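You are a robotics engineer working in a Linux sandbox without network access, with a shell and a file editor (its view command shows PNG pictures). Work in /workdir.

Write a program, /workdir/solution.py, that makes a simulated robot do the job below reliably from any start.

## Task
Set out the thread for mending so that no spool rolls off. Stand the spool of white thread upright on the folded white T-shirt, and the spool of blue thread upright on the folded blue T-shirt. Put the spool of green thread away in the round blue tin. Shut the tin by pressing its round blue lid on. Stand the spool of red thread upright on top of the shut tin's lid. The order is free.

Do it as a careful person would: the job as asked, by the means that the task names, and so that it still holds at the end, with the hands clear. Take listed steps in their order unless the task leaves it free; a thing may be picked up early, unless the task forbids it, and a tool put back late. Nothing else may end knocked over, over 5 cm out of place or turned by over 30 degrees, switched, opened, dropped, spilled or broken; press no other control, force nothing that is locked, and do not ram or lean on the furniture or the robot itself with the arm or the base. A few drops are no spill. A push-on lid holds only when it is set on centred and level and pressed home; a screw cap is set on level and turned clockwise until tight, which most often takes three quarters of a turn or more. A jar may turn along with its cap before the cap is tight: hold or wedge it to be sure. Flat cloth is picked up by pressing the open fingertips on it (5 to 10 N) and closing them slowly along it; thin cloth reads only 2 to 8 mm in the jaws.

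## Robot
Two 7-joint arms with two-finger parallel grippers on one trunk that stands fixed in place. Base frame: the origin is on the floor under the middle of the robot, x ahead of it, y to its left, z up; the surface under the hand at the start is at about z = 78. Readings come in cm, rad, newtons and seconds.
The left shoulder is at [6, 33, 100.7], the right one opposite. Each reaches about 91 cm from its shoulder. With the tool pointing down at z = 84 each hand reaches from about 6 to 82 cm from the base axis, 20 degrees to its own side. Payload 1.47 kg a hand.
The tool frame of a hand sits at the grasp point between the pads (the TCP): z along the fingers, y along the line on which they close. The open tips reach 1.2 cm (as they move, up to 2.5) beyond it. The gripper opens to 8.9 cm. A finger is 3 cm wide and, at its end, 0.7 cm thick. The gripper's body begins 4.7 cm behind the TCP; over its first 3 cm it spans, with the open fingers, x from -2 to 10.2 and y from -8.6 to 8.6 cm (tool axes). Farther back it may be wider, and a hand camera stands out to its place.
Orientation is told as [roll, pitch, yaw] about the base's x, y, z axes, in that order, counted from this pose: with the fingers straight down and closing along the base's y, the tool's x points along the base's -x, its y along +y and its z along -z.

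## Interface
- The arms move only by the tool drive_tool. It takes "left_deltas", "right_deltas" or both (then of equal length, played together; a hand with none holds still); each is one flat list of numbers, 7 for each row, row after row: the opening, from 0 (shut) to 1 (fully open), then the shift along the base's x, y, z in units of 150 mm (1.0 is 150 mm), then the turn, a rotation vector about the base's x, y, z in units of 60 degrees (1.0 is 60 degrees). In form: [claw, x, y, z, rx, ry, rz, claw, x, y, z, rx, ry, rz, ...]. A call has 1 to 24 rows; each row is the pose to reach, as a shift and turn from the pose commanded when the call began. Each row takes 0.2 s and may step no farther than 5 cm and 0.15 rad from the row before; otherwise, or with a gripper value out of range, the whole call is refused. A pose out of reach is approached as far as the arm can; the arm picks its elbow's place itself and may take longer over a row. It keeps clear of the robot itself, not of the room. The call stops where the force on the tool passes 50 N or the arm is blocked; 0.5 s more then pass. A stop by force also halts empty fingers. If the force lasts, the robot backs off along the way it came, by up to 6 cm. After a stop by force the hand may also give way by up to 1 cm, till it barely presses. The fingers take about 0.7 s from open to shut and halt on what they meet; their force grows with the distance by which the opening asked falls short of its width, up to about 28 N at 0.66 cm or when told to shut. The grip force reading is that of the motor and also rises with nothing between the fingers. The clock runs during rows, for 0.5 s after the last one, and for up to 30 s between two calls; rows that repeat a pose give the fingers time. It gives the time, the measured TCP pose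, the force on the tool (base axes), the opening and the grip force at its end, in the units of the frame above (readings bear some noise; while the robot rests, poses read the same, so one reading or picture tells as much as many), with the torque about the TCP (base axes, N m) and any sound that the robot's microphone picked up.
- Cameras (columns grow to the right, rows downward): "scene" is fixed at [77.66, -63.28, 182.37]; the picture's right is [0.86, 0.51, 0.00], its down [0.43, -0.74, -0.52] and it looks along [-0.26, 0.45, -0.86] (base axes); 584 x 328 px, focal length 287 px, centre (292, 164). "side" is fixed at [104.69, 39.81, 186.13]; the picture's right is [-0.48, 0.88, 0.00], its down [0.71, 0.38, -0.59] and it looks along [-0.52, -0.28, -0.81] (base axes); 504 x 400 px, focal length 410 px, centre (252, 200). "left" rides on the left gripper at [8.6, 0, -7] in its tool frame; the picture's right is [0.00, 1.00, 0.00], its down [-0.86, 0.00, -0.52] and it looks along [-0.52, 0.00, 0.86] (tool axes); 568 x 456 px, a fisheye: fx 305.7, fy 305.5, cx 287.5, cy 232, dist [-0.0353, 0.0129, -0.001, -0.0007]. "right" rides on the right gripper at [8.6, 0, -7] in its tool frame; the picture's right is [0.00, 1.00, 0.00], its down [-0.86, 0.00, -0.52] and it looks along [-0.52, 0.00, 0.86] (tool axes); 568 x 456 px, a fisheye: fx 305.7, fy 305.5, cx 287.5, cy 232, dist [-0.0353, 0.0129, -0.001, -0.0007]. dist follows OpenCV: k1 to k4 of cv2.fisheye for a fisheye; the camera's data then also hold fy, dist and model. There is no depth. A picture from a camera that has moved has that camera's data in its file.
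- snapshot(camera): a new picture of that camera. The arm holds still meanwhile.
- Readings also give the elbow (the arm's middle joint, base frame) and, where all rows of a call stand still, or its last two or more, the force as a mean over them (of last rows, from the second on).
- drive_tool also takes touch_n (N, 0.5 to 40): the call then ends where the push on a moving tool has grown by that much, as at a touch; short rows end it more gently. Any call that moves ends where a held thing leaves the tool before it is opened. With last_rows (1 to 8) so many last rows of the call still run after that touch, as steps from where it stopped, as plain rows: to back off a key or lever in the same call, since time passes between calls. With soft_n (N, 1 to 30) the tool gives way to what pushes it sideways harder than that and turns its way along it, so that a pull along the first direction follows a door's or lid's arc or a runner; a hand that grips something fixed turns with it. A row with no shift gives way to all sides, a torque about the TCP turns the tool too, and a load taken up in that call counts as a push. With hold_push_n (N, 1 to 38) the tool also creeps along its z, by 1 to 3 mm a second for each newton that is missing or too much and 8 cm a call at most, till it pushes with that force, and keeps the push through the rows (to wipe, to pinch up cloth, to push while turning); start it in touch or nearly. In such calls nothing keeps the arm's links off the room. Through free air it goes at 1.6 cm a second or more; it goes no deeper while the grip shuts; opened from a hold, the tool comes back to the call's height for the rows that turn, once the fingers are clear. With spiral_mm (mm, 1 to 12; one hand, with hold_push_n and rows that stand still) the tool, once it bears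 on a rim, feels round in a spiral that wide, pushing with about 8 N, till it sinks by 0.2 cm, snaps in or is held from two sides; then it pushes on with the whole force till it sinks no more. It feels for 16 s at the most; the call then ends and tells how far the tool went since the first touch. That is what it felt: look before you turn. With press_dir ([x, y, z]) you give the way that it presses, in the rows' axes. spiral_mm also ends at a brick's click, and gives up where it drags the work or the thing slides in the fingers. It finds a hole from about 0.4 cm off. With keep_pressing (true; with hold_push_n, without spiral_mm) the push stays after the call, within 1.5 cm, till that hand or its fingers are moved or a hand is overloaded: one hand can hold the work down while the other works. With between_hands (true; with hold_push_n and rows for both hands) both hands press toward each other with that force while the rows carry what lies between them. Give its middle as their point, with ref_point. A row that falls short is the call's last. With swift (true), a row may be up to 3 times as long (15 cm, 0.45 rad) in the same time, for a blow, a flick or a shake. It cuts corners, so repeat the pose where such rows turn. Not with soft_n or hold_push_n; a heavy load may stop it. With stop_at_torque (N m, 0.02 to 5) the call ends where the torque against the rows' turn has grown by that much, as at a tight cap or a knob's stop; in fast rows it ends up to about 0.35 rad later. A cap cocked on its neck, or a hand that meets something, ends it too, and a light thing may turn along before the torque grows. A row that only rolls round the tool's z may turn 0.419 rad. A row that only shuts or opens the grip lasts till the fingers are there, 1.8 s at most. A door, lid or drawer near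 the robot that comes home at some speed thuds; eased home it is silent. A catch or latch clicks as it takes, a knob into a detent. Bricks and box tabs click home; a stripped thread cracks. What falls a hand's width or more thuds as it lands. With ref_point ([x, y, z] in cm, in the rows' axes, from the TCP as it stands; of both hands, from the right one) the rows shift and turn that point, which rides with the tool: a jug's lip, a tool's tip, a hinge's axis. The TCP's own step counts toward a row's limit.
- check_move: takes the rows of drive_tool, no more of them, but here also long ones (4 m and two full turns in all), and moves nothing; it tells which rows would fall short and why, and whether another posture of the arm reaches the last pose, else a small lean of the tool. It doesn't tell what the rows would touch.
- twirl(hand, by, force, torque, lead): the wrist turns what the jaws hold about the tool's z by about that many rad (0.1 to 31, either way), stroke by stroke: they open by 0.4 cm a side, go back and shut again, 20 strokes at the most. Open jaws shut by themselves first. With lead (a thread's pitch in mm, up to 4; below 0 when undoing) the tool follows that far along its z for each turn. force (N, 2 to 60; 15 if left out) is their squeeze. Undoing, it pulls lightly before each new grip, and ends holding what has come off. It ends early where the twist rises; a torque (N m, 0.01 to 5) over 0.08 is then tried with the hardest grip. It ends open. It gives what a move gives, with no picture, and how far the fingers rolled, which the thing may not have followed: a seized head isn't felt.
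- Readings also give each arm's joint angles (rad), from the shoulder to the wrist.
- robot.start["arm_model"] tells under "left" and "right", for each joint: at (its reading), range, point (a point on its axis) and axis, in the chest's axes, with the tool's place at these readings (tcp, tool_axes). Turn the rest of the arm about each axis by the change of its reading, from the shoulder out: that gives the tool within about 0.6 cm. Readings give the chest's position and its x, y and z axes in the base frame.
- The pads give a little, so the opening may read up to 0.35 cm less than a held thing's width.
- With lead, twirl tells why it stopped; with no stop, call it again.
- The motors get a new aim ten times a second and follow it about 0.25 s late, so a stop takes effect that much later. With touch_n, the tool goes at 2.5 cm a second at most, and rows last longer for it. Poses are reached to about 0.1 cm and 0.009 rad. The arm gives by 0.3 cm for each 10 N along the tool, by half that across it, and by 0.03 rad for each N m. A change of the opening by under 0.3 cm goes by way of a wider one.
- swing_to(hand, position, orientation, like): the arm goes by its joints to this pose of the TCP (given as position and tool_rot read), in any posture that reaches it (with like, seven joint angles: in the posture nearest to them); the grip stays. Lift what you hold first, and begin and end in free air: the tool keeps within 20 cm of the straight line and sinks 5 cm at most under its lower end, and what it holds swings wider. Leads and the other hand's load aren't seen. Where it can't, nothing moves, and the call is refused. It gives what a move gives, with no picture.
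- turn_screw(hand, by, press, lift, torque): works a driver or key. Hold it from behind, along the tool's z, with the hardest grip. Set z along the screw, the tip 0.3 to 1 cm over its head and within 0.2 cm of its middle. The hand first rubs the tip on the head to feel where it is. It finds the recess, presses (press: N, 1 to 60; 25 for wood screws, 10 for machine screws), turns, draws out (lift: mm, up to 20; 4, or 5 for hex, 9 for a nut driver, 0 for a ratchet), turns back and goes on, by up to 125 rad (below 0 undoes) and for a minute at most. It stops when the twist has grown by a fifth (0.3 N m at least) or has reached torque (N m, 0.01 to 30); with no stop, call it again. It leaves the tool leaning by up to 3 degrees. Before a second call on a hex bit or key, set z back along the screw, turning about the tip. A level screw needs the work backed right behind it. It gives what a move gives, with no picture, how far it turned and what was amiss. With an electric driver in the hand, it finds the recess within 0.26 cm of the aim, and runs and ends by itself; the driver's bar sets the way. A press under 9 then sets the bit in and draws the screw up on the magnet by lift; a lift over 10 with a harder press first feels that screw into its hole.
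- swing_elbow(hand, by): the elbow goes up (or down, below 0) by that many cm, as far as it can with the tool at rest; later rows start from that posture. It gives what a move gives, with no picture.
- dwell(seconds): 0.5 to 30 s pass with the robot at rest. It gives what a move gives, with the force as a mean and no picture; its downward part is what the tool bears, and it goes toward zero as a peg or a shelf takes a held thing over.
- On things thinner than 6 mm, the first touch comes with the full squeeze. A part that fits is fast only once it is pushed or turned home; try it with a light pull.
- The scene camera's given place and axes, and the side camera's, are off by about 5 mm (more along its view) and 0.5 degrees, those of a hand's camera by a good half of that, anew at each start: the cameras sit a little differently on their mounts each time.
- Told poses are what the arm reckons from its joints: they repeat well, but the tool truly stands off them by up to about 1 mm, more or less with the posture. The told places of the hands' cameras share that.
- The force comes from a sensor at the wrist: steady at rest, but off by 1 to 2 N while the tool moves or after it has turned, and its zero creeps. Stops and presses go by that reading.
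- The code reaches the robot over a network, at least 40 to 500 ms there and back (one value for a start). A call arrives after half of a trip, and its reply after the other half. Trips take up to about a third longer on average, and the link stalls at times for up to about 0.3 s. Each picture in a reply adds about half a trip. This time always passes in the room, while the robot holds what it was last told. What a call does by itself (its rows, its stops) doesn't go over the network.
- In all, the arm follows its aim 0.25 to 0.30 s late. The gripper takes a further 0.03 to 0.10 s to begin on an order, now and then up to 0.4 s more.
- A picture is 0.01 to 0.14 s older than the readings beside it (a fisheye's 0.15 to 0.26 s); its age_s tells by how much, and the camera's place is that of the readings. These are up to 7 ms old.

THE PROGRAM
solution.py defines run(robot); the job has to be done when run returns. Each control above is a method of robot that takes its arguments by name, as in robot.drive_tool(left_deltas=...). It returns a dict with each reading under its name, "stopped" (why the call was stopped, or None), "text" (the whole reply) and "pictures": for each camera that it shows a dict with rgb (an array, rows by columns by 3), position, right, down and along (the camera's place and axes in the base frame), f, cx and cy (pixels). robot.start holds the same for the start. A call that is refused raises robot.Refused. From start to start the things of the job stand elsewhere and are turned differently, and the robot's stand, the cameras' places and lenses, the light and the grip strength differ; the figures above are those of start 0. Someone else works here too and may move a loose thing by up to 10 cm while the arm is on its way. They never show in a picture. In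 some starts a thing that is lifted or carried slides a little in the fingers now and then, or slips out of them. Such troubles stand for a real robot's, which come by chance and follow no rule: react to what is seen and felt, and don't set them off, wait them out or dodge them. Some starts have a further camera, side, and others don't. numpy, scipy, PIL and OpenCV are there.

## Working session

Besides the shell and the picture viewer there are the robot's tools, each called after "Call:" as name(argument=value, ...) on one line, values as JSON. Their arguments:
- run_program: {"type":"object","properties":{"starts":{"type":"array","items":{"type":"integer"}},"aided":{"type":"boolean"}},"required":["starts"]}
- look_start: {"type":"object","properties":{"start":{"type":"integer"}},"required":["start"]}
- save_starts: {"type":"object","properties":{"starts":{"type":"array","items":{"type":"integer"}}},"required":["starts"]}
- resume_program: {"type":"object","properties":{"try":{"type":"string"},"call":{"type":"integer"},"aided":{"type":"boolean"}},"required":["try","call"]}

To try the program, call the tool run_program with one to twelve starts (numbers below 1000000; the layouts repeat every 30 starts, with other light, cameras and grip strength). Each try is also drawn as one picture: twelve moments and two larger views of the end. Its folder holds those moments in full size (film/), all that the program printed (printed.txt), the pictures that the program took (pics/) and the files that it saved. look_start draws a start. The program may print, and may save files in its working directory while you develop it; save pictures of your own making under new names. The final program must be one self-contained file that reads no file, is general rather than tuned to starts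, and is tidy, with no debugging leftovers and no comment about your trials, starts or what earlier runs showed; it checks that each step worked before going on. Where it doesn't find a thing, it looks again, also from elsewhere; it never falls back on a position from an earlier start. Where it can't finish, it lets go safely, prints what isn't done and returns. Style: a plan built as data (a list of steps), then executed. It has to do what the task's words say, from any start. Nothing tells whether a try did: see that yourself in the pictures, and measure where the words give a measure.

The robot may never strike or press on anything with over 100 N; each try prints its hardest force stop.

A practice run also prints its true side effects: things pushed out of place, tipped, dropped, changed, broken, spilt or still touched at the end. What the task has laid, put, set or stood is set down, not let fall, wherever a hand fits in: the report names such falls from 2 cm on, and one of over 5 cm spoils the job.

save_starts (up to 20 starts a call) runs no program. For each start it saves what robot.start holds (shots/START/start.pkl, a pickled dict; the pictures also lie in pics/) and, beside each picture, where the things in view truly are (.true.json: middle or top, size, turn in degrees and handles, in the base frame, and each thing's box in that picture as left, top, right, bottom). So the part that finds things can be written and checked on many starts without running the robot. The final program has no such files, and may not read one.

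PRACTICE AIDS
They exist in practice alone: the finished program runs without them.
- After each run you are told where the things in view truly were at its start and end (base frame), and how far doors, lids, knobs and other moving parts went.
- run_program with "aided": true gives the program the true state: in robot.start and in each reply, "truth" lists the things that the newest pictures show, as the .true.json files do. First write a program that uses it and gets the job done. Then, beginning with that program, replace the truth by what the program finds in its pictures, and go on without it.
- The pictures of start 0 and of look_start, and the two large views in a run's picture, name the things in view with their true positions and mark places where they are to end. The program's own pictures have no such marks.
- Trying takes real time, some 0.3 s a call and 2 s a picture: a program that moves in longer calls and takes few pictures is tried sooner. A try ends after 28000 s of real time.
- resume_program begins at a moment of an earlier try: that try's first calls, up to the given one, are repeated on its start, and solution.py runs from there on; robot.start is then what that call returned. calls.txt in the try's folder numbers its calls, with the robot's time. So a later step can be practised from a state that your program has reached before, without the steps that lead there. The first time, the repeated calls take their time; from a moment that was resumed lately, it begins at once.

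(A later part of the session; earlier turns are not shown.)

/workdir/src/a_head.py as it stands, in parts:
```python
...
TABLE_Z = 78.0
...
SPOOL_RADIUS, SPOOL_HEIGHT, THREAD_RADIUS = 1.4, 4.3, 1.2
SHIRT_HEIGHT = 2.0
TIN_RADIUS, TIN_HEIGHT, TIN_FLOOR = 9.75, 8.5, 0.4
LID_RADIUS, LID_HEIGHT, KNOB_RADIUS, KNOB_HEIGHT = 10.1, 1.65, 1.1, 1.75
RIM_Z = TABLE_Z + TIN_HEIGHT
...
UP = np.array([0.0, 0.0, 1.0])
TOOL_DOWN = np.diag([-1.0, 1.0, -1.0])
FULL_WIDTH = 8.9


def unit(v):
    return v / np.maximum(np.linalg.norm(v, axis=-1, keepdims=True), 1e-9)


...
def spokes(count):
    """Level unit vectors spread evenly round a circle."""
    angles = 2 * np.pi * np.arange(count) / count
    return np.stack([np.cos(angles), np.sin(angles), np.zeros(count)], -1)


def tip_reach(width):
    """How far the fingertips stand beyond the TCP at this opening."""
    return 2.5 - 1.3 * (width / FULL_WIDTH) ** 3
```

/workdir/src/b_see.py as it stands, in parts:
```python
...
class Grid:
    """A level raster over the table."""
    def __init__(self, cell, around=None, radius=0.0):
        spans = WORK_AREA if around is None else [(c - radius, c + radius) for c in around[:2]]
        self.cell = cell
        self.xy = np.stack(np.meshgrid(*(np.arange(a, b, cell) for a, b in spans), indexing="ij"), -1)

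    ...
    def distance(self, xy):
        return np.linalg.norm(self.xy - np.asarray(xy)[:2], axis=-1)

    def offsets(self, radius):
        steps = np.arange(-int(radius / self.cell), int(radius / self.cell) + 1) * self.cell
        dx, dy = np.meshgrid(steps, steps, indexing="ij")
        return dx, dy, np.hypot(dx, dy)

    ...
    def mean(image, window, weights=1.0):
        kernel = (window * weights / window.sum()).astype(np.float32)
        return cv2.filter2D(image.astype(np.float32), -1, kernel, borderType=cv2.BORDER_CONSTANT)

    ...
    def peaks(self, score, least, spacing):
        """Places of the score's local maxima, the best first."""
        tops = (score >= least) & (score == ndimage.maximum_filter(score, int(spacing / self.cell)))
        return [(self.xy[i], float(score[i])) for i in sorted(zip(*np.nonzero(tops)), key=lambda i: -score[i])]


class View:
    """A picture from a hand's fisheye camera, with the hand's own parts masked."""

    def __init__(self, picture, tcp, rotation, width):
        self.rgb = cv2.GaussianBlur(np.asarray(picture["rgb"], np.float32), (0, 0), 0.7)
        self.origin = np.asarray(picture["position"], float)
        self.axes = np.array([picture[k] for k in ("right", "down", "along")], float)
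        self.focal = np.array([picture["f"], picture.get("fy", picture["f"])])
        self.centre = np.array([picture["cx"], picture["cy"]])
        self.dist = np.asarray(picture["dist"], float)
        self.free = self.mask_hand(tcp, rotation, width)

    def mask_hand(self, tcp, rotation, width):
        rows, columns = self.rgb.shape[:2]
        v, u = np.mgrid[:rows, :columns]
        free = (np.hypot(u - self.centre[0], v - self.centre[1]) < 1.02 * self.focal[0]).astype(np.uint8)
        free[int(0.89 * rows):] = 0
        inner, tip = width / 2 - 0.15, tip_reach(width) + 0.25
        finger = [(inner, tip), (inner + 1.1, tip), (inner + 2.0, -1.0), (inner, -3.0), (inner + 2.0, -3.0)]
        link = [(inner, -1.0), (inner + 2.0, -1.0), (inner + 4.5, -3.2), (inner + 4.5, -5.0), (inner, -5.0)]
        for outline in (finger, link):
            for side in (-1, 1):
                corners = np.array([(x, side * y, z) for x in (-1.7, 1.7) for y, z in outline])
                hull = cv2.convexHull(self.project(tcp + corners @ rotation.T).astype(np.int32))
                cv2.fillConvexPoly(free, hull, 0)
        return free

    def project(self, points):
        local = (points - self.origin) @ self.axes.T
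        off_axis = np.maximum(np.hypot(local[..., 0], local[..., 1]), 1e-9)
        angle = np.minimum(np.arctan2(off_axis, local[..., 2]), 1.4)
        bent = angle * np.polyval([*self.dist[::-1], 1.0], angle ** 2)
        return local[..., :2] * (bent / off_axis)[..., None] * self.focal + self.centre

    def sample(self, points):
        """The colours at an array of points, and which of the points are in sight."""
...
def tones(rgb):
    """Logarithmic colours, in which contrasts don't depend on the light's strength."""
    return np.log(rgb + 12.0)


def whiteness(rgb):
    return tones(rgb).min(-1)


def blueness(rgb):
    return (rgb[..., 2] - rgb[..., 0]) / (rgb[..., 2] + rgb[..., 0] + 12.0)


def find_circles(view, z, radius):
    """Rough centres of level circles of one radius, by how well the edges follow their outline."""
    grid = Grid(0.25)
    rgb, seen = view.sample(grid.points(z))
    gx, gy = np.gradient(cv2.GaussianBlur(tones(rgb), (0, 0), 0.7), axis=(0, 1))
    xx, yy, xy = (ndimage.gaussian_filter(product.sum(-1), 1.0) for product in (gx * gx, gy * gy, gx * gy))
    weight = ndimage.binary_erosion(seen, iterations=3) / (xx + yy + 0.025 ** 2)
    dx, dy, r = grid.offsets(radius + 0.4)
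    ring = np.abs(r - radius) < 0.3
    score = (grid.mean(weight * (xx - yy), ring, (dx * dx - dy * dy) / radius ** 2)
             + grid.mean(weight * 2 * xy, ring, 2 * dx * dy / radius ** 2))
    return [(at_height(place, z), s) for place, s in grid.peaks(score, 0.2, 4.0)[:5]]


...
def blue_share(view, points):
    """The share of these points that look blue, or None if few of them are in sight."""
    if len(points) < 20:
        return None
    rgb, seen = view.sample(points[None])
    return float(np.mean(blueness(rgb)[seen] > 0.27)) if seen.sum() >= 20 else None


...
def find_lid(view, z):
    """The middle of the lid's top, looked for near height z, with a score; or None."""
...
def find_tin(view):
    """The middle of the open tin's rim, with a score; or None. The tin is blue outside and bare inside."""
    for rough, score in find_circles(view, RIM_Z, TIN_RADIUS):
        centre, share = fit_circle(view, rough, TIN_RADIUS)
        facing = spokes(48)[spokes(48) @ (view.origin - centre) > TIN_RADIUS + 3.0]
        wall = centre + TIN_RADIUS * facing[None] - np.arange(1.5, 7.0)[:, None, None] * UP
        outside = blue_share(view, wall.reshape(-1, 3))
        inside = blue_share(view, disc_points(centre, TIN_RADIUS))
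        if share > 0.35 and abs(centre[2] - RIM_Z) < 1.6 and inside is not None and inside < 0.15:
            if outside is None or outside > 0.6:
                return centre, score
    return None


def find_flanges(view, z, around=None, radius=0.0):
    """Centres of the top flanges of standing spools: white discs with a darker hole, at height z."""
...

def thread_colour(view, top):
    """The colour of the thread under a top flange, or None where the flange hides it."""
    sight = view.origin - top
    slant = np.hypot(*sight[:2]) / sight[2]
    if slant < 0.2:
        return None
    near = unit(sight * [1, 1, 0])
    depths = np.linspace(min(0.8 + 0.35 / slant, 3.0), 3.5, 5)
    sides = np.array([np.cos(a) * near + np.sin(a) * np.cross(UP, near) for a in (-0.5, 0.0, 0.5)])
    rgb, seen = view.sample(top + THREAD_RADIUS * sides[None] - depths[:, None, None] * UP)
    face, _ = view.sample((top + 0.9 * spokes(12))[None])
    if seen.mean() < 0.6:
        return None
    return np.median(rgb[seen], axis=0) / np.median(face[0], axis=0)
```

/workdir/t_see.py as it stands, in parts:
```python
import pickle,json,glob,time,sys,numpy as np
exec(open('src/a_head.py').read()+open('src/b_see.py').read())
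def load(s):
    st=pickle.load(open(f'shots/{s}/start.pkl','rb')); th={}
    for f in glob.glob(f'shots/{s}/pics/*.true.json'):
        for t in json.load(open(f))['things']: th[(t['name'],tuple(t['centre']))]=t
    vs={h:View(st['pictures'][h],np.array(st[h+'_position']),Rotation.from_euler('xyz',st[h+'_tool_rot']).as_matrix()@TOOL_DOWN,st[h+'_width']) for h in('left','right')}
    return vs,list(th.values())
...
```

View /workdir/v/a.png

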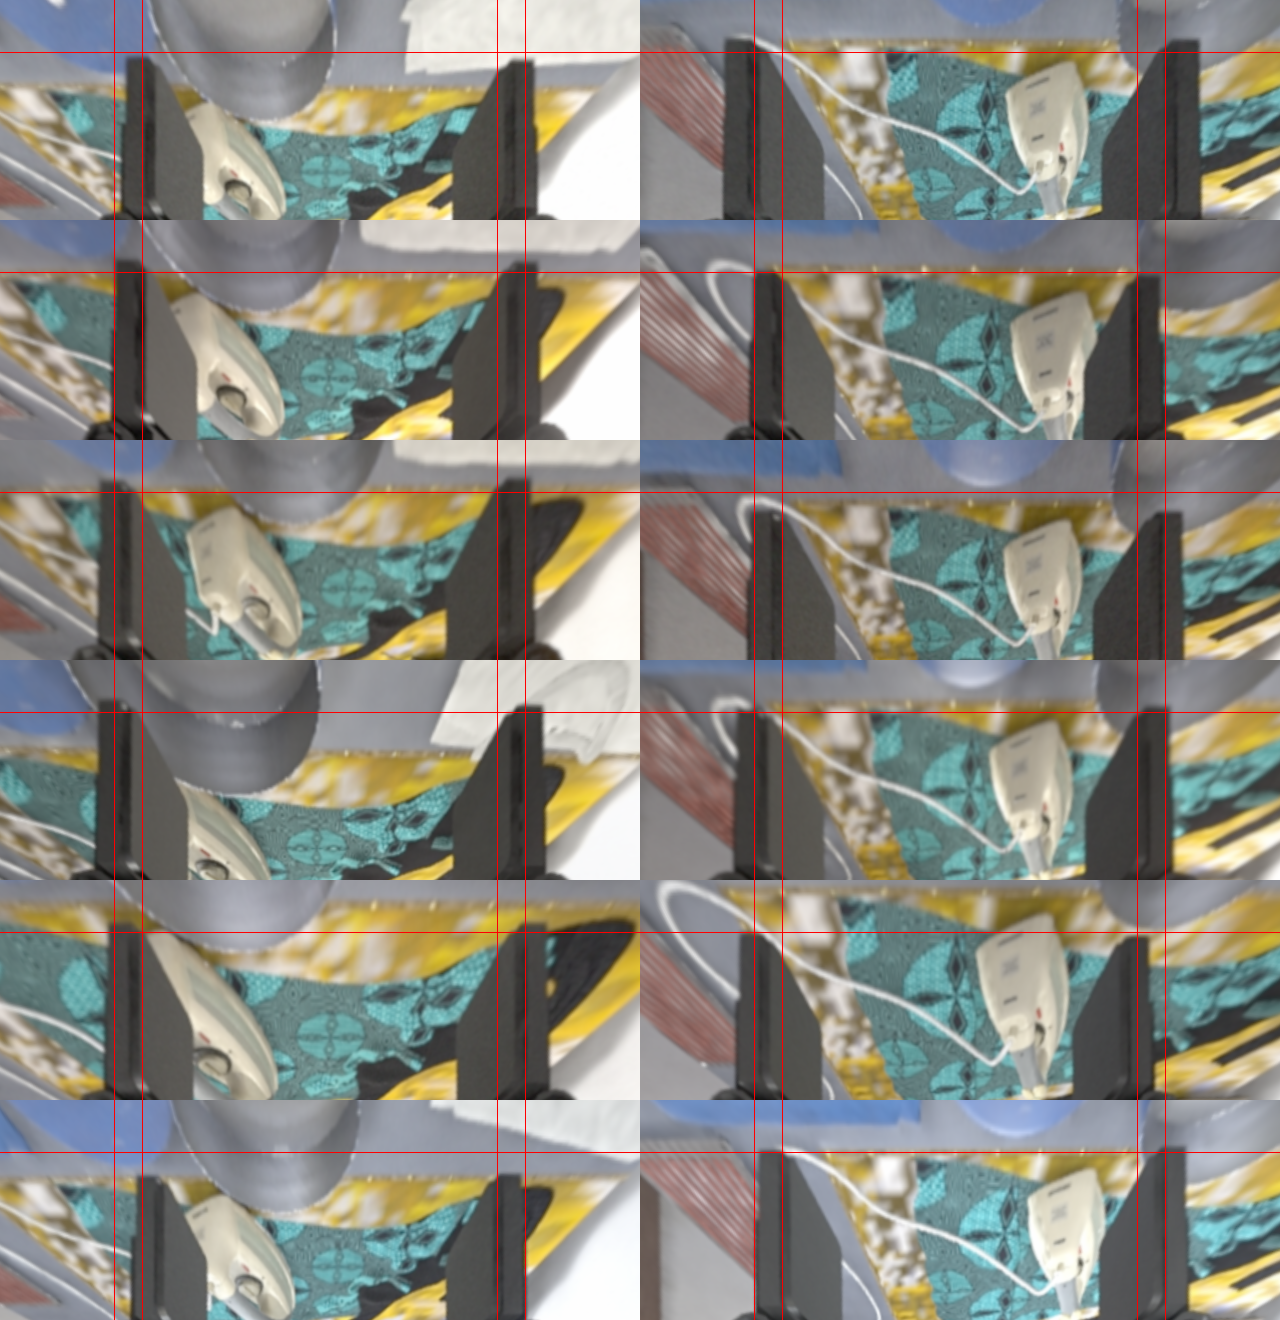

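```bash
cd /workdir; python3 - <<'E'
s=open('src/b_see.py').read()
s=s.replace('''    def __init__(self, picture, tcp, rotation, width):
''','''    def __init__(self, picture, tcp, rotation, width, mount_error=(0.0, 0.0, 0.0)):
        self.tcp, self.rotation, self.width = tcp, rotation, width
''').replace('''np.asarray(picture["position"], float)
''','''np.asarray(picture["position"], float) + rotation @ mount_error
''').replace("self.mask_hand(tcp, rotation, width)","self.mask_hand()").replace("def mask_hand(self, tcp, rotation, width):","def mask_hand(self):")
s=s.replace("inner, tip = width / 2 - 0.15, tip_reach(width) + 0.25","inner, tip = self.width / 2 - 0.15, tip_reach(self.width) + 0.25").replace("self.project(tcp + corners @ rotation.T)","self.project(self.tcp + corners @ self.rotation.T)")
s=s.replace('''    return (rgb[..., 2] - rgb[..., 0]) / (rgb[..., 2] + rgb[..., 0] + 12.0)
''','''    other = rgb[..., :2].max(-1)
    return (rgb[..., 2] - other) / (rgb[..., 2] + other + 12.0)


def find_mount_error(views):
    """How far a hand's camera sits off its told place (tool axes), from the outline of the black fingers."""
    def outline(width):
        inner, outer, tip, half = width / 2, width / 2 + FINGER_THICKNESS, tip_reach(width), FINGER_WIDTH / 2
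        edges = [((half, outer, tip - 0.2), (half, outer, tip - 1.3), (0, 1, 0)),
                 ((half, inner + 0.2, tip), (half, outer - 0.15, tip), (0, 0, 1)),
                 ((half - 0.5, inner, tip), (0.3 - half, inner, tip), (0, -1, 0.6)),
                 ((-half, inner, tip - 0.5), (-half, inner, tip - 3.0), (0, -1, 0))]
        pairs = np.array([(point, outward) for a, b, outward in edges for point in np.linspace(a, b, 6)])
        pairs = np.concatenate([pairs, pairs * [1, -1, 1]])
        return pairs[:, 0], pairs[:, 1]

    def contrast(errors, gap):
        total = 0.0
        for view in views:
            points, outward = outline(view.width)
            inside, outside = (
                tones(view.sample(view.tcp + (points + k * outward - errors[:, None]) @ view.rotation.T)[0].max(-1))
                for k in (-gap, gap))
            total = total + np.clip(outside - inside, -0.2, 0.8).mean(-1)
        return total

    frame = views[0].axes @ views[0].rotation
    best = np.zeros(3)
    for step in (0.16, 0.04, 0.015):
        across, along = np.arange(-7, 8) * step, np.arange(-7, 8) * 2 * step
        errors = best + np.stack(np.meshgrid(across, across, along), -1).reshape(-1, 3) @ frame
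        best = errors[contrast(errors, max(step, 0.05)).argmax()]
    return best
''')
s=s.replace("blueness(rgb)[seen] > 0.27","blueness(rgb)[seen] > 0.15").replace("outside is None or outside > 0.6","outside is None or outside > 0.25")
open('src/b_see.py','w').write(s)
s=open('src/a_head.py').read()
s=s.replace("FULL_WIDTH = 8.9\n","FULL_WIDTH, FINGER_WIDTH, FINGER_THICKNESS = 8.9, 3.0, 0.7\n")
open('src/a_head.py','w').write(s)
E
cat > t4.py <<'E'
from t_see import *
E_=[];L=[];T=[];S=[]
for s in range(20):
    st=pickle.load(open(f'shots/{s}/start.pkl','rb')); vs,th=load(s)
    lid=[t for t in th if t['name']=='lid'][0]['centre']; tin=[t for t in th if t['name']=='sewing tin'][0]['centre']
    sp=np.array([t['centre'] for t in th if t['name']=='thread spool'])
    for h,v in vs.items():
        e=find_mount_error([v]); E_.append(e)
        v=View(st['pictures'][h],v.tcp,v.rotation,v.width,e)
        l=find_lid(v,79.6); t=find_tin(v)
        d=[]
        for q in sp:
            f=find_flanges(v,82.3,q,1.5)
            if f: d.append(f[0][0][:2]-q[:2])
        S.append(np.mean(d,0))
        if l: L.append(l[0]-[lid[0],lid[1],79.6])
        if t: T.append(t[0]-[tin[0],tin[1],86.5])
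        if s<6 or not l or not t: print(s,h[0],e,'lid',l and L[-1],'tin',t and T[-1],'sp',S[-1])
for n,a in zip('ELTS',(E_,L,T,S)): print(n,len(a),np.mean(a,0),np.std(a,0))
E
python3 t4.py
```

```text
0 l [ 0.06 -0.24  0.09] lid [ 0.71 -0.86 -1.49] tin [-0.18 -0.18 -0.1 ] sp [0.  0.2]
0 r [-0.95 -0.04  0.8 ] lid [ 0.57 -0.05 -1.35] tin [ 0.1   0.03 -0.58] sp [-0.02 -0.17]
1 l [-0.17 -0.15 -0.1 ] lid [ 0.63 -0.57 -1.39] tin [-0.19 -0.04 -0.04] sp [0.   0.35]
1 r [ 0.1   0.1  -0.12] lid [ 1.1   0.18 -1.42] tin [ 0.24 -0.14 -0.09] sp [0.2 0.1]
2 l [-0.31  0.12  0.06] lid [ 0.26 -0.64 -1.38] tin [-0.13 -0.14 -0.97] sp [-0.37 -0.07]
2 r [-0.31 -0.15  0.8 ] lid None tin [-0.07  0.02 -0.67] sp [-0.2  -0.15]
3 l [-0.54 -0.    0.42] lid [ 0.51 -0.97 -1.4 ] tin [ 0.11 -0.01 -0.54] sp [0.03 0.3 ]
3 r [-0.37  0.17  0.3 ] lid None tin [ 0.    0.03 -0.64] sp [-0.02 -0.22]
4 l [-0.44 -0.14  0.29] lid [ 0.34 -0.46 -0.86] tin [-0.15  0.06  0.16] sp [0.08 0.12]
4 r [0.03 0.4  0.02] lid [ 1.1  -0.07 -1.44] tin [ 0.21 -0.06 -0.2 ] sp [ 0.18 -0.03]
5 l [ 0.5  -0.22  0.06] lid [ 0.87 -0.52 -0.94] tin [-0.03 -0.19 -0.04] sp [ 0.2  -0.07]
5 r [-0.26 -0.29  0.22] lid [ 0.34 -0.04 -1.46] tin [-0.16  0.1  -0.97] sp [-0.35 -0.35]
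8 r [ 0.03 -0.06 -0.02] lid None tin [-0.    0.05 -0.55] sp [ 0.03 -0.2 ]
11 r [-0.46  0.09  0.06] lid None tin [-0.08  0.08 -0.36] sp [-0.12 -0.15]
14 l [-0.23  0.15  0.67] lid None tin [-0.12 -0.22 -0.34] sp [-0.07 -0.02]
15 r [0.13 0.02 0.36] lid None tin [ 0.05  0.02 -0.81] sp [-0.12 -0.2 ]
16 r [-0.25 -0.04  0.91] lid None tin [-0.23 -0.01 -0.4 ] sp [-0.12 -0.15]
17 r [ 0.02 -0.01  0.01] lid None tin [ 0.03 -0.02 -0.35] sp [ 0.   -0.02]
18 r [ 0.16 -0.32 -0.09] lid None tin [ 0.02  0.11 -0.43] sp [-0.02  0.05]
19 r [0.08 0.08 0.33] lid None tin [-0.25  0.14 -0.52] sp [-0.17  0.02]
E 40 [-0.13  0.    0.24] [0.27 0.15 0.3 ]
L 30 [ 0.59 -0.47 -1.22] [0.21 0.36 0.32]
T 40 [ 0.25 -0.52 -0.4 ] [1.76 2.95 0.34]
S 40 [-0.06 -0.02] [0.14 0.21]
```

```bash
cd /workdir; cat > t5.py <<'E'
from t_see import *
V=[];E_=[]
for s in range(20):
    st=pickle.load(open(f'shots/{s}/start.pkl','rb')); vs,th=load(s)
    for h,v in vs.items(): E_.append(find_mount_error([v])); V.append((st['pictures'][h],v))
E_=np.array(E_); E_-=E_.mean(0)
acc=[]
for (p,v),e in zip(V,E_):
    v=View(p,v.tcp,v.rotation,v.width,e)
    z,y=np.meshgrid(np.arange(2.5,-3,-0.0125),np.arange(-8,8,0.0125),indexing='ij')
    rgb,_=v.sample(v.tcp+np.dstack([np.full_like(y,1.5),y,z])@v.rotation.T); acc.append(tones(rgb.max(-1)))
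m=np.median(acc,0); m=(m+m[:,::-1])/2
ys=np.arange(-8,8,0.0125); zs=np.arange(2.5,-3,-0.0125)
g=lambda a:ndimage.gaussian_filter1d(a,3,order=1)
for zz in (1.0,0.5,0,-0.5,-1,-1.5,-2):
    r=g(m[np.argmin(abs(zs-zz))]); k=ys>2
    print('z',zz,'outer',ys[k][r[k].argmax()].round(3),'inner',ys[k][r[k].argmin()].round(3))
for yy in (4.6,4.8,5.0):
    r=g(m[:,np.argmin(abs(ys-yy))]); print('tip',zs[r.argmin()])
cv2.imwrite('v/a.png',np.clip((m-3.2)*120,0,255))
E
python3 t5.py
```

```text
z 1.0 outer 5.225 inner 4.563
z 0.5 outer 5.225 inner 4.15
z 0 outer 5.238 inner 3.875
z -0.5 outer 5.25 inner 3.588
z -1 outer 5.325 inner 3.3
z -1.5 outer 5.325 inner 3.138
z -2 outer 5.338 inner 3.163
tip 1.0499999999999794
tip 1.09999999999998
tip 1.09999999999998[ WARN:0@13.680] global loadsave.cpp:1063 imwrite_ Unsupported depth image for selected encoder is fallbacked to CV_8U.
```

```bash
cd /workdir; python3 - <<'E'
s=open('src/a_head.py').read()
s=s.replace("8.9, 3.0, 0.7","8.9, 3.0, 0.8").replace("return 2.5 - 1.3 * (width / FULL_WIDTH) ** 3","return 2.45 - 1.35 * (width / FULL_WIDTH) ** 3")
s=s.replace("9.75, 8.5, 0.4","9.6, 8.5, 0.4").replace("10.1, 1.65, 1.1, 1.75","9.82, 1.65, 1.1, 1.75")
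s+='''def tool_rotation(yaw, lean):
    """The tool turned by yaw and leaning about its closing line; a lean below 0 lowers the camera's side."""
    return Rotation.from_euler("xyz", [0.0, lean, yaw]).as_matrix() @ TOOL_DOWN


class Trouble(Exception):
    """A step went otherwise than planned; it is taken up again after a fresh look."""


'''
open('src/a_head.py','w').write(s)
s=open('src/b_see.py').read()
a=s.index('def thread_colour')
s=s[:a]+'''def colour_name(rgb):
    """Names a thread's colour, given as a share of the flange's white."""
    red, green, blue = rgb / rgb.mean()
    leads = {"red": red - max(green, blue), "green": green - max(red, blue), "blue": blue - max(red, green)}
    name = max(leads, key=leads.get)
    if leads[name] > 0.2:
        return name
    return "white" if leads[name] < 0.1 and rgb.mean() > 0.3 else None


def thread_colour(view, top):
    """The colour of the thread under a top flange, or None where the flange hides it."""
    sight = view.origin - top
    slant = np.hypot(*sight[:2]) / sight[2]
    if slant < 0.42:
        return None
    near = unit(sight * [1, 1, 0])
    depths = np.linspace(0.8 + 0.4 / slant, 3.3, 5)
    sides = np.array([np.cos(a) * near + np.sin(a) * np.cross(UP, near) for a in (-0.4, 0.0, 0.4)])
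    rgb, seen = view.sample(top + THREAD_RADIUS * sides[None] - depths[:, None, None] * UP)
    face, _ = view.sample((top + 0.9 * spokes(12))[None])
    if seen.mean() < 0.6:
        return None
    return colour_name(np.median(rgb[seen], axis=0) / np.median(face[0], axis=0))


def find_shirt(view, colour, keep_out):
    """The outline (four corners) of the folded shirt of this colour, or None."""
    grid = Grid(0.5)
    rgb, seen = view.sample(grid.points(TABLE_Z + SHIRT_HEIGHT))
    if colour == "blue":
        cloth = blueness(rgb) > 0.14
    else:
        white = whiteness(rgb)
        cloth = (white > np.median(white[seen]) + 0.35) & (tones(rgb).max(-1) - white < 0.25)
    cloth &= seen
    for centre, radius in keep_out:
        cloth &= grid.distance(centre) > radius
    core = ndimage.distance_transform_edt(np.pad(ndimage.binary_fill_holes(cloth), 1))[1:-1, 1:-1] * grid.cell > 4.0
    labels, count = ndimage.label(core)
    best = None
    for label in range(1, count + 1):
        places = grid.xy[labels == label].astype(np.float32)
        centre, size, angle = cv2.minAreaRect(places)
        filled = len(places) * grid.cell ** 2 / max(size[0] * size[1], 1.0)
        size = np.array(size) + 8.0
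        misfit = np.abs(np.sort(size) - SHIRT_SIZE).sum() + 30 * (1 - filled)
        if misfit < 18 and (best is None or misfit < best[0]):
            best = misfit, cv2.boxPoints((centre, tuple(size), angle)).astype(float)
    return best and best[1]


'''
open('src/b_see.py','w').write(s)
s=open('src/a_head.py').read()
s=s.replace("SHIRT_HEIGHT = 2.0","SHIRT_SIZE, SHIRT_HEIGHT = (28.0, 33.0), 2.0")
open('src/a_head.py','w').write(s)
E
cat > t4.py <<'E'
from t_see import *
E_=[];L=[];T=[];S=[]
for s in range(20):
    st=pickle.load(open(f'shots/{s}/start.pkl','rb')); vs,th=load(s)
    lid=[t for t in th if t['name']=='lid'][0]['centre']; tin=[t for t in th if t['name']=='sewing tin'][0]['centre']
    sp=np.array(sorted([t['centre'] for t in th if t['name']=='thread spool'],key=lambda c:c[1]))
    sh=np.array(sorted([t['centre'] for t in th if 'shirt' in t['name']],key=lambda c:c[1]))
    out=[s]
    for h,v in vs.items():
        e=find_mount_error([v]); E_.append(e)
        v=View(st['pictures'][h],v.tcp,v.rotation,v.width,e)
        l=find_lid(v,79.6); t=find_tin(v)
        d=[];c=''
        for q in sp:
            f=find_flanges(v,82.3,q,1.5)
            if f: d.append(f[0][0][:2]-q[:2]); c+=(thread_colour(v,f[0][0]) or '-')[0]
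        S.append(np.mean(d,0))
        if l: L.append(l[0]-[lid[0],lid[1],79.6])
        if t: T.append(t[0]-[tin[0],tin[1],86.5])
        o=find_shirt(v,'white' if h=='left' else 'blue',[(lid,10.5),(tin,10.5)])
        out+=[c,None if o is None else o.mean(0)-sh[int(h=='left')][:2],'' if l and np.abs(L[-1]).max()<1.2 else ('LID',l),'' if t and np.abs(T[-1]).max()<1.2 else ('TIN',t)]
    print(*out)
for n,a in zip('ELTS',(E_,L,T,S)): print(n,len(a),np.median(a,0),np.std(a,0))
E
python3 t4.py
```

```text
0 brgw [0.25 2.9 ] ('LID', None)  --gw [-0.1  0.8]  
1 rbg- [ 0.  -0.5] ('LID', None)  --gw [-0.56  0.8 ]  
2 rbg- [-0.75 -1.  ] ('LID', None)  --gw [-0.75  0.7 ]  
3 bg-w None ('LID', None)  --rw [-0.5   0.75]  
4 brg- [19.25 26.5 ]   ---w [-0.25  0.75]  
5 brg- [0.27 2.3 ] ('LID', (array([ 57.38, -10.69,  78.41]), 0.769539475440979))  --gw [-0.75  0.5 ]  
6 rbgw [-0.61 -1.31]   rbgw [-0.66  1.04]  ('TIN', (array([71.62, -6.92, 87.35]), 0.34164804220199585))
7 brg- [-0.25 -0.75]   -rgw [-0.75  0.75] ('LID', (array([55.9 , -9.71, 80.81]), 0.8810989260673523)) 
8 rbg- [-0.25 -0.75]   --gw [-0.05  0.75]  
9 br-- [-0.25 -0.5 ]   -rgw [-0.5   0.84]  
10 brgw [-0.25 -0.75] ('LID', None)  --gw [-0.5  0.5]  
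11 brg- [-0.5  -1.25]   -rgw [-0.35  1.35]  
12 bgr- [-0.41 -0.62]   -grw [-0.75  0.5 ]  
13 bwr- [-0.5 -0.5]   --rg [-0.59  1.52]  
14 bg-- None   bgrw [-0.75  1.17]  
15 brw- [ 0.  -0.5]   --wg [-0.75  0.5 ]  
16 br-- [-0.65 -0.15] ('LID', None)  --gw [-0.25  0.75]  
17 bgr- [-0.5  0. ] ('LID', None)  --rw [-0.5  1. ]  
18 rb-- [-0.25 -0.75] ('LID', (array([ 51.56, -10.54,  78.13]), 0.7862428426742554))  --gw [-0.45  1.35]  
19 brg- [ 0.49 -0.5 ]   --gw [-0.75  1.  ]  
E 40 [-0.04  0.02 -0.01] [0.3  0.18 0.3 ]
L 33 [ 0.36 -0.02 -0.42] [0.48 0.43 0.51]
T 40 [-0.52 -0.21  0.22] [1.75 3.01 0.29]
S 40 [-0.1  -0.05] [0.15 0.15]
```

```bash
cd /workdir; python3 - <<'E'
s=open('src/b_see.py').read()
a=s.index('def find_shirt')
s=s[:a]+'''def find_shirt(view, colour):
    """The corners of the folded shirt of this colour, with a score; or None."""
    grid = Grid(1.0)
    rgb, seen = view.sample(grid.points(TABLE_Z + SHIRT_HEIGHT))
    if colour == "blue":
        cloth = np.clip(blueness(rgb) / 0.08 - 1.0, 0, 1)
    else:
        white = whiteness(rgb)
        cloth = np.clip((white - np.percentile(white[seen], 40)) / 0.25 - 0.8, 0, 1)
        cloth *= tones(rgb).max(-1) - white < 0.3
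    cloth = np.where(seen, cloth, 0.3)
    half = np.array(SHIRT_SIZE) / 2
    dx, dy, _ = grid.offsets(np.hypot(*half) + 3.0)
    best = None
    for spoke in spokes(60)[:30]:
        axes = np.array([spoke[:2], [-spoke[1], spoke[0]]])
        beyond = (np.abs(np.dstack([dx, dy]) @ axes.T) - half).max(-1)
        score = grid.mean(cloth, beyond < -0.5) - 0.5 * grid.mean(cloth, (beyond > 0) & (beyond < 2.0))
        for centre, value in grid.peaks(score, 0.65, 20.0)[:1]:
            if best is None or value > best[1]:
                best = centre + (np.array([(1, 1), (1, -1), (-1, -1), (-1, 1)]) * half) @ axes, value
    return best


'''
s=s.replace("grid.peaks(score, 0.2, 4.0)[:5]","grid.peaks(score, 0.4, 4.0)[:5]")
open('src/b_see.py','w').write(s)
s=open('t4.py').read()
s=s.replace("o=find_shirt(v,'white' if h=='left' else 'blue',[(lid,10.5),(tin,10.5)])","o=find_shirt(v,'white' if h=='left' else 'blue'); o2=find_shirt(v,'white' if h!='left' else 'blue')")
s=s.replace("None if o is None else o.mean(0)-sh[int(h=='left')][:2]","o and (o[0].mean(0)-sh[int(h=='left')][:2]),o and round(o[1],2),'/',o2 and (o2[0].mean(0)-sh[int(h!='left')][:2]),o2 and round(o2[1],2)").replace("else ('LID',l)","else 'LID'").replace("else ('TIN',t)","else 'TIN'")
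open('t4.py','w').write(s)
E
python3 t4.py
```

```text
0 brgw [-0.1 -1.1] 0.79 / [-0.6  2.3] 0.88 LID  --gw [-0.6  0.3] 0.97 / [ 0.9 -3.1] 0.7  
1 rbg- [ 0.5 -1. ] 0.89 / [-1.  2.] 0.81 LID  --gw [0. 0.] 0.93 / [ 1.5 -2. ] 0.7  
2 rbg- [-0.5 -1. ] 0.91 / [-1.1  1.9] 0.87 LID  --gw [-1.1  0.9] 0.96 / [ 0.5 -1. ] 0.77  
3 bg-w [-3.2  2.4] 0.74 / None None LID  --rw [0. 0.] 0.94 / [-0.2 -1.6] 0.71  
4 brg- [-0.5 -1. ] 0.96 / None None   ---w [0. 0.] 0.94 / [ 0.5 -1. ] 0.82  
5 brg- [-0.5 -0.8] 0.86 / [0. 1.] 0.89 LID  --gw [-1.  0.] 0.96 / [-1.5 -3.8] 0.65  
6 rbgw [-0.6 -1.2] 0.8 / [-0.6  2.5] 0.74   rbgw [-0.6  1.5] 0.86 / [-0.6 -4.2] 0.65  TIN
7 brg- [-0.5 -1. ] 0.91 / None None   -rgw [-1.  0.] 0.91 / None None LID 
8 rbg- [-0.5 -1. ] 0.89 / [-0.8  3. ] 0.66   --gw [0.2 1. ] 0.97 / [ 0.5 -1. ] 0.71  
9 br-- [-0.5 -1. ] 0.95 / [0. 2.] 0.89   -rgw [0. 0.] 0.93 / [-0.5 -1. ] 0.8  
10 brgw [-0.5 -1. ] 0.92 / None None LID  --gw [-0.7  0. ] 0.95 / [-0.5 -2. ] 0.89  
11 brg- [-0.5 -1. ] 0.92 / [-0.7  2.4] 0.68   -rgw [-0.7  1.4] 0.93 / None None  
12 bgr- [ 0.5 -1. ] 0.88 / [-1.  2.] 0.82   -grw [-1.  0.] 0.93 / [ 0.5 -2. ] 0.73  
13 bwr- [-0.5  0. ] 0.96 / None None   --rg [-0.4  1.7] 0.93 / None None  
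14 bg-- [ 0.3 -0.8] 0.89 / [-2.  2.] 0.77   bgrw [-1.  1.] 0.91 / None None  
15 brw- [ 0.5 -1. ] 0.91 / None None   --wg [-1.  0.] 0.97 / [ 0.5 -2. ] 0.83  
16 br-- [0.1 7.1] 0.77 / [0. 2.] 0.78 LID  --gw [0. 1.] 0.95 / None None  
17 bgr- [0.5 0. ] 0.95 / None None LID  --rw [0. 0.] 0.94 / [ 0.5 -3. ] 0.69  
18 rb-- [-0.5 -1. ] 0.96 / [-0.7  3.1] 0.76 LID  --gw [-0.7  1.1] 0.97 / [ 0.5 -2. ] 0.73  
19 brg- [ 0.5 -1. ] 0.78 / [-1.  1.] 0.89   --gw [-1.  0.] 0.94 / [ 0.5 -1. ] 0.76  
E 40 [-0.04  0.02 -0.01] [0.3  0.18 0.3 ]
L 33 [ 0.36 -0.02 -0.42] [0.48 0.43 0.51]
T 39 [-0.53 -0.21  0.21] [0.15 0.24 0.28]
S 40 [-0.1  -0.05] [0.15 0.15]
```

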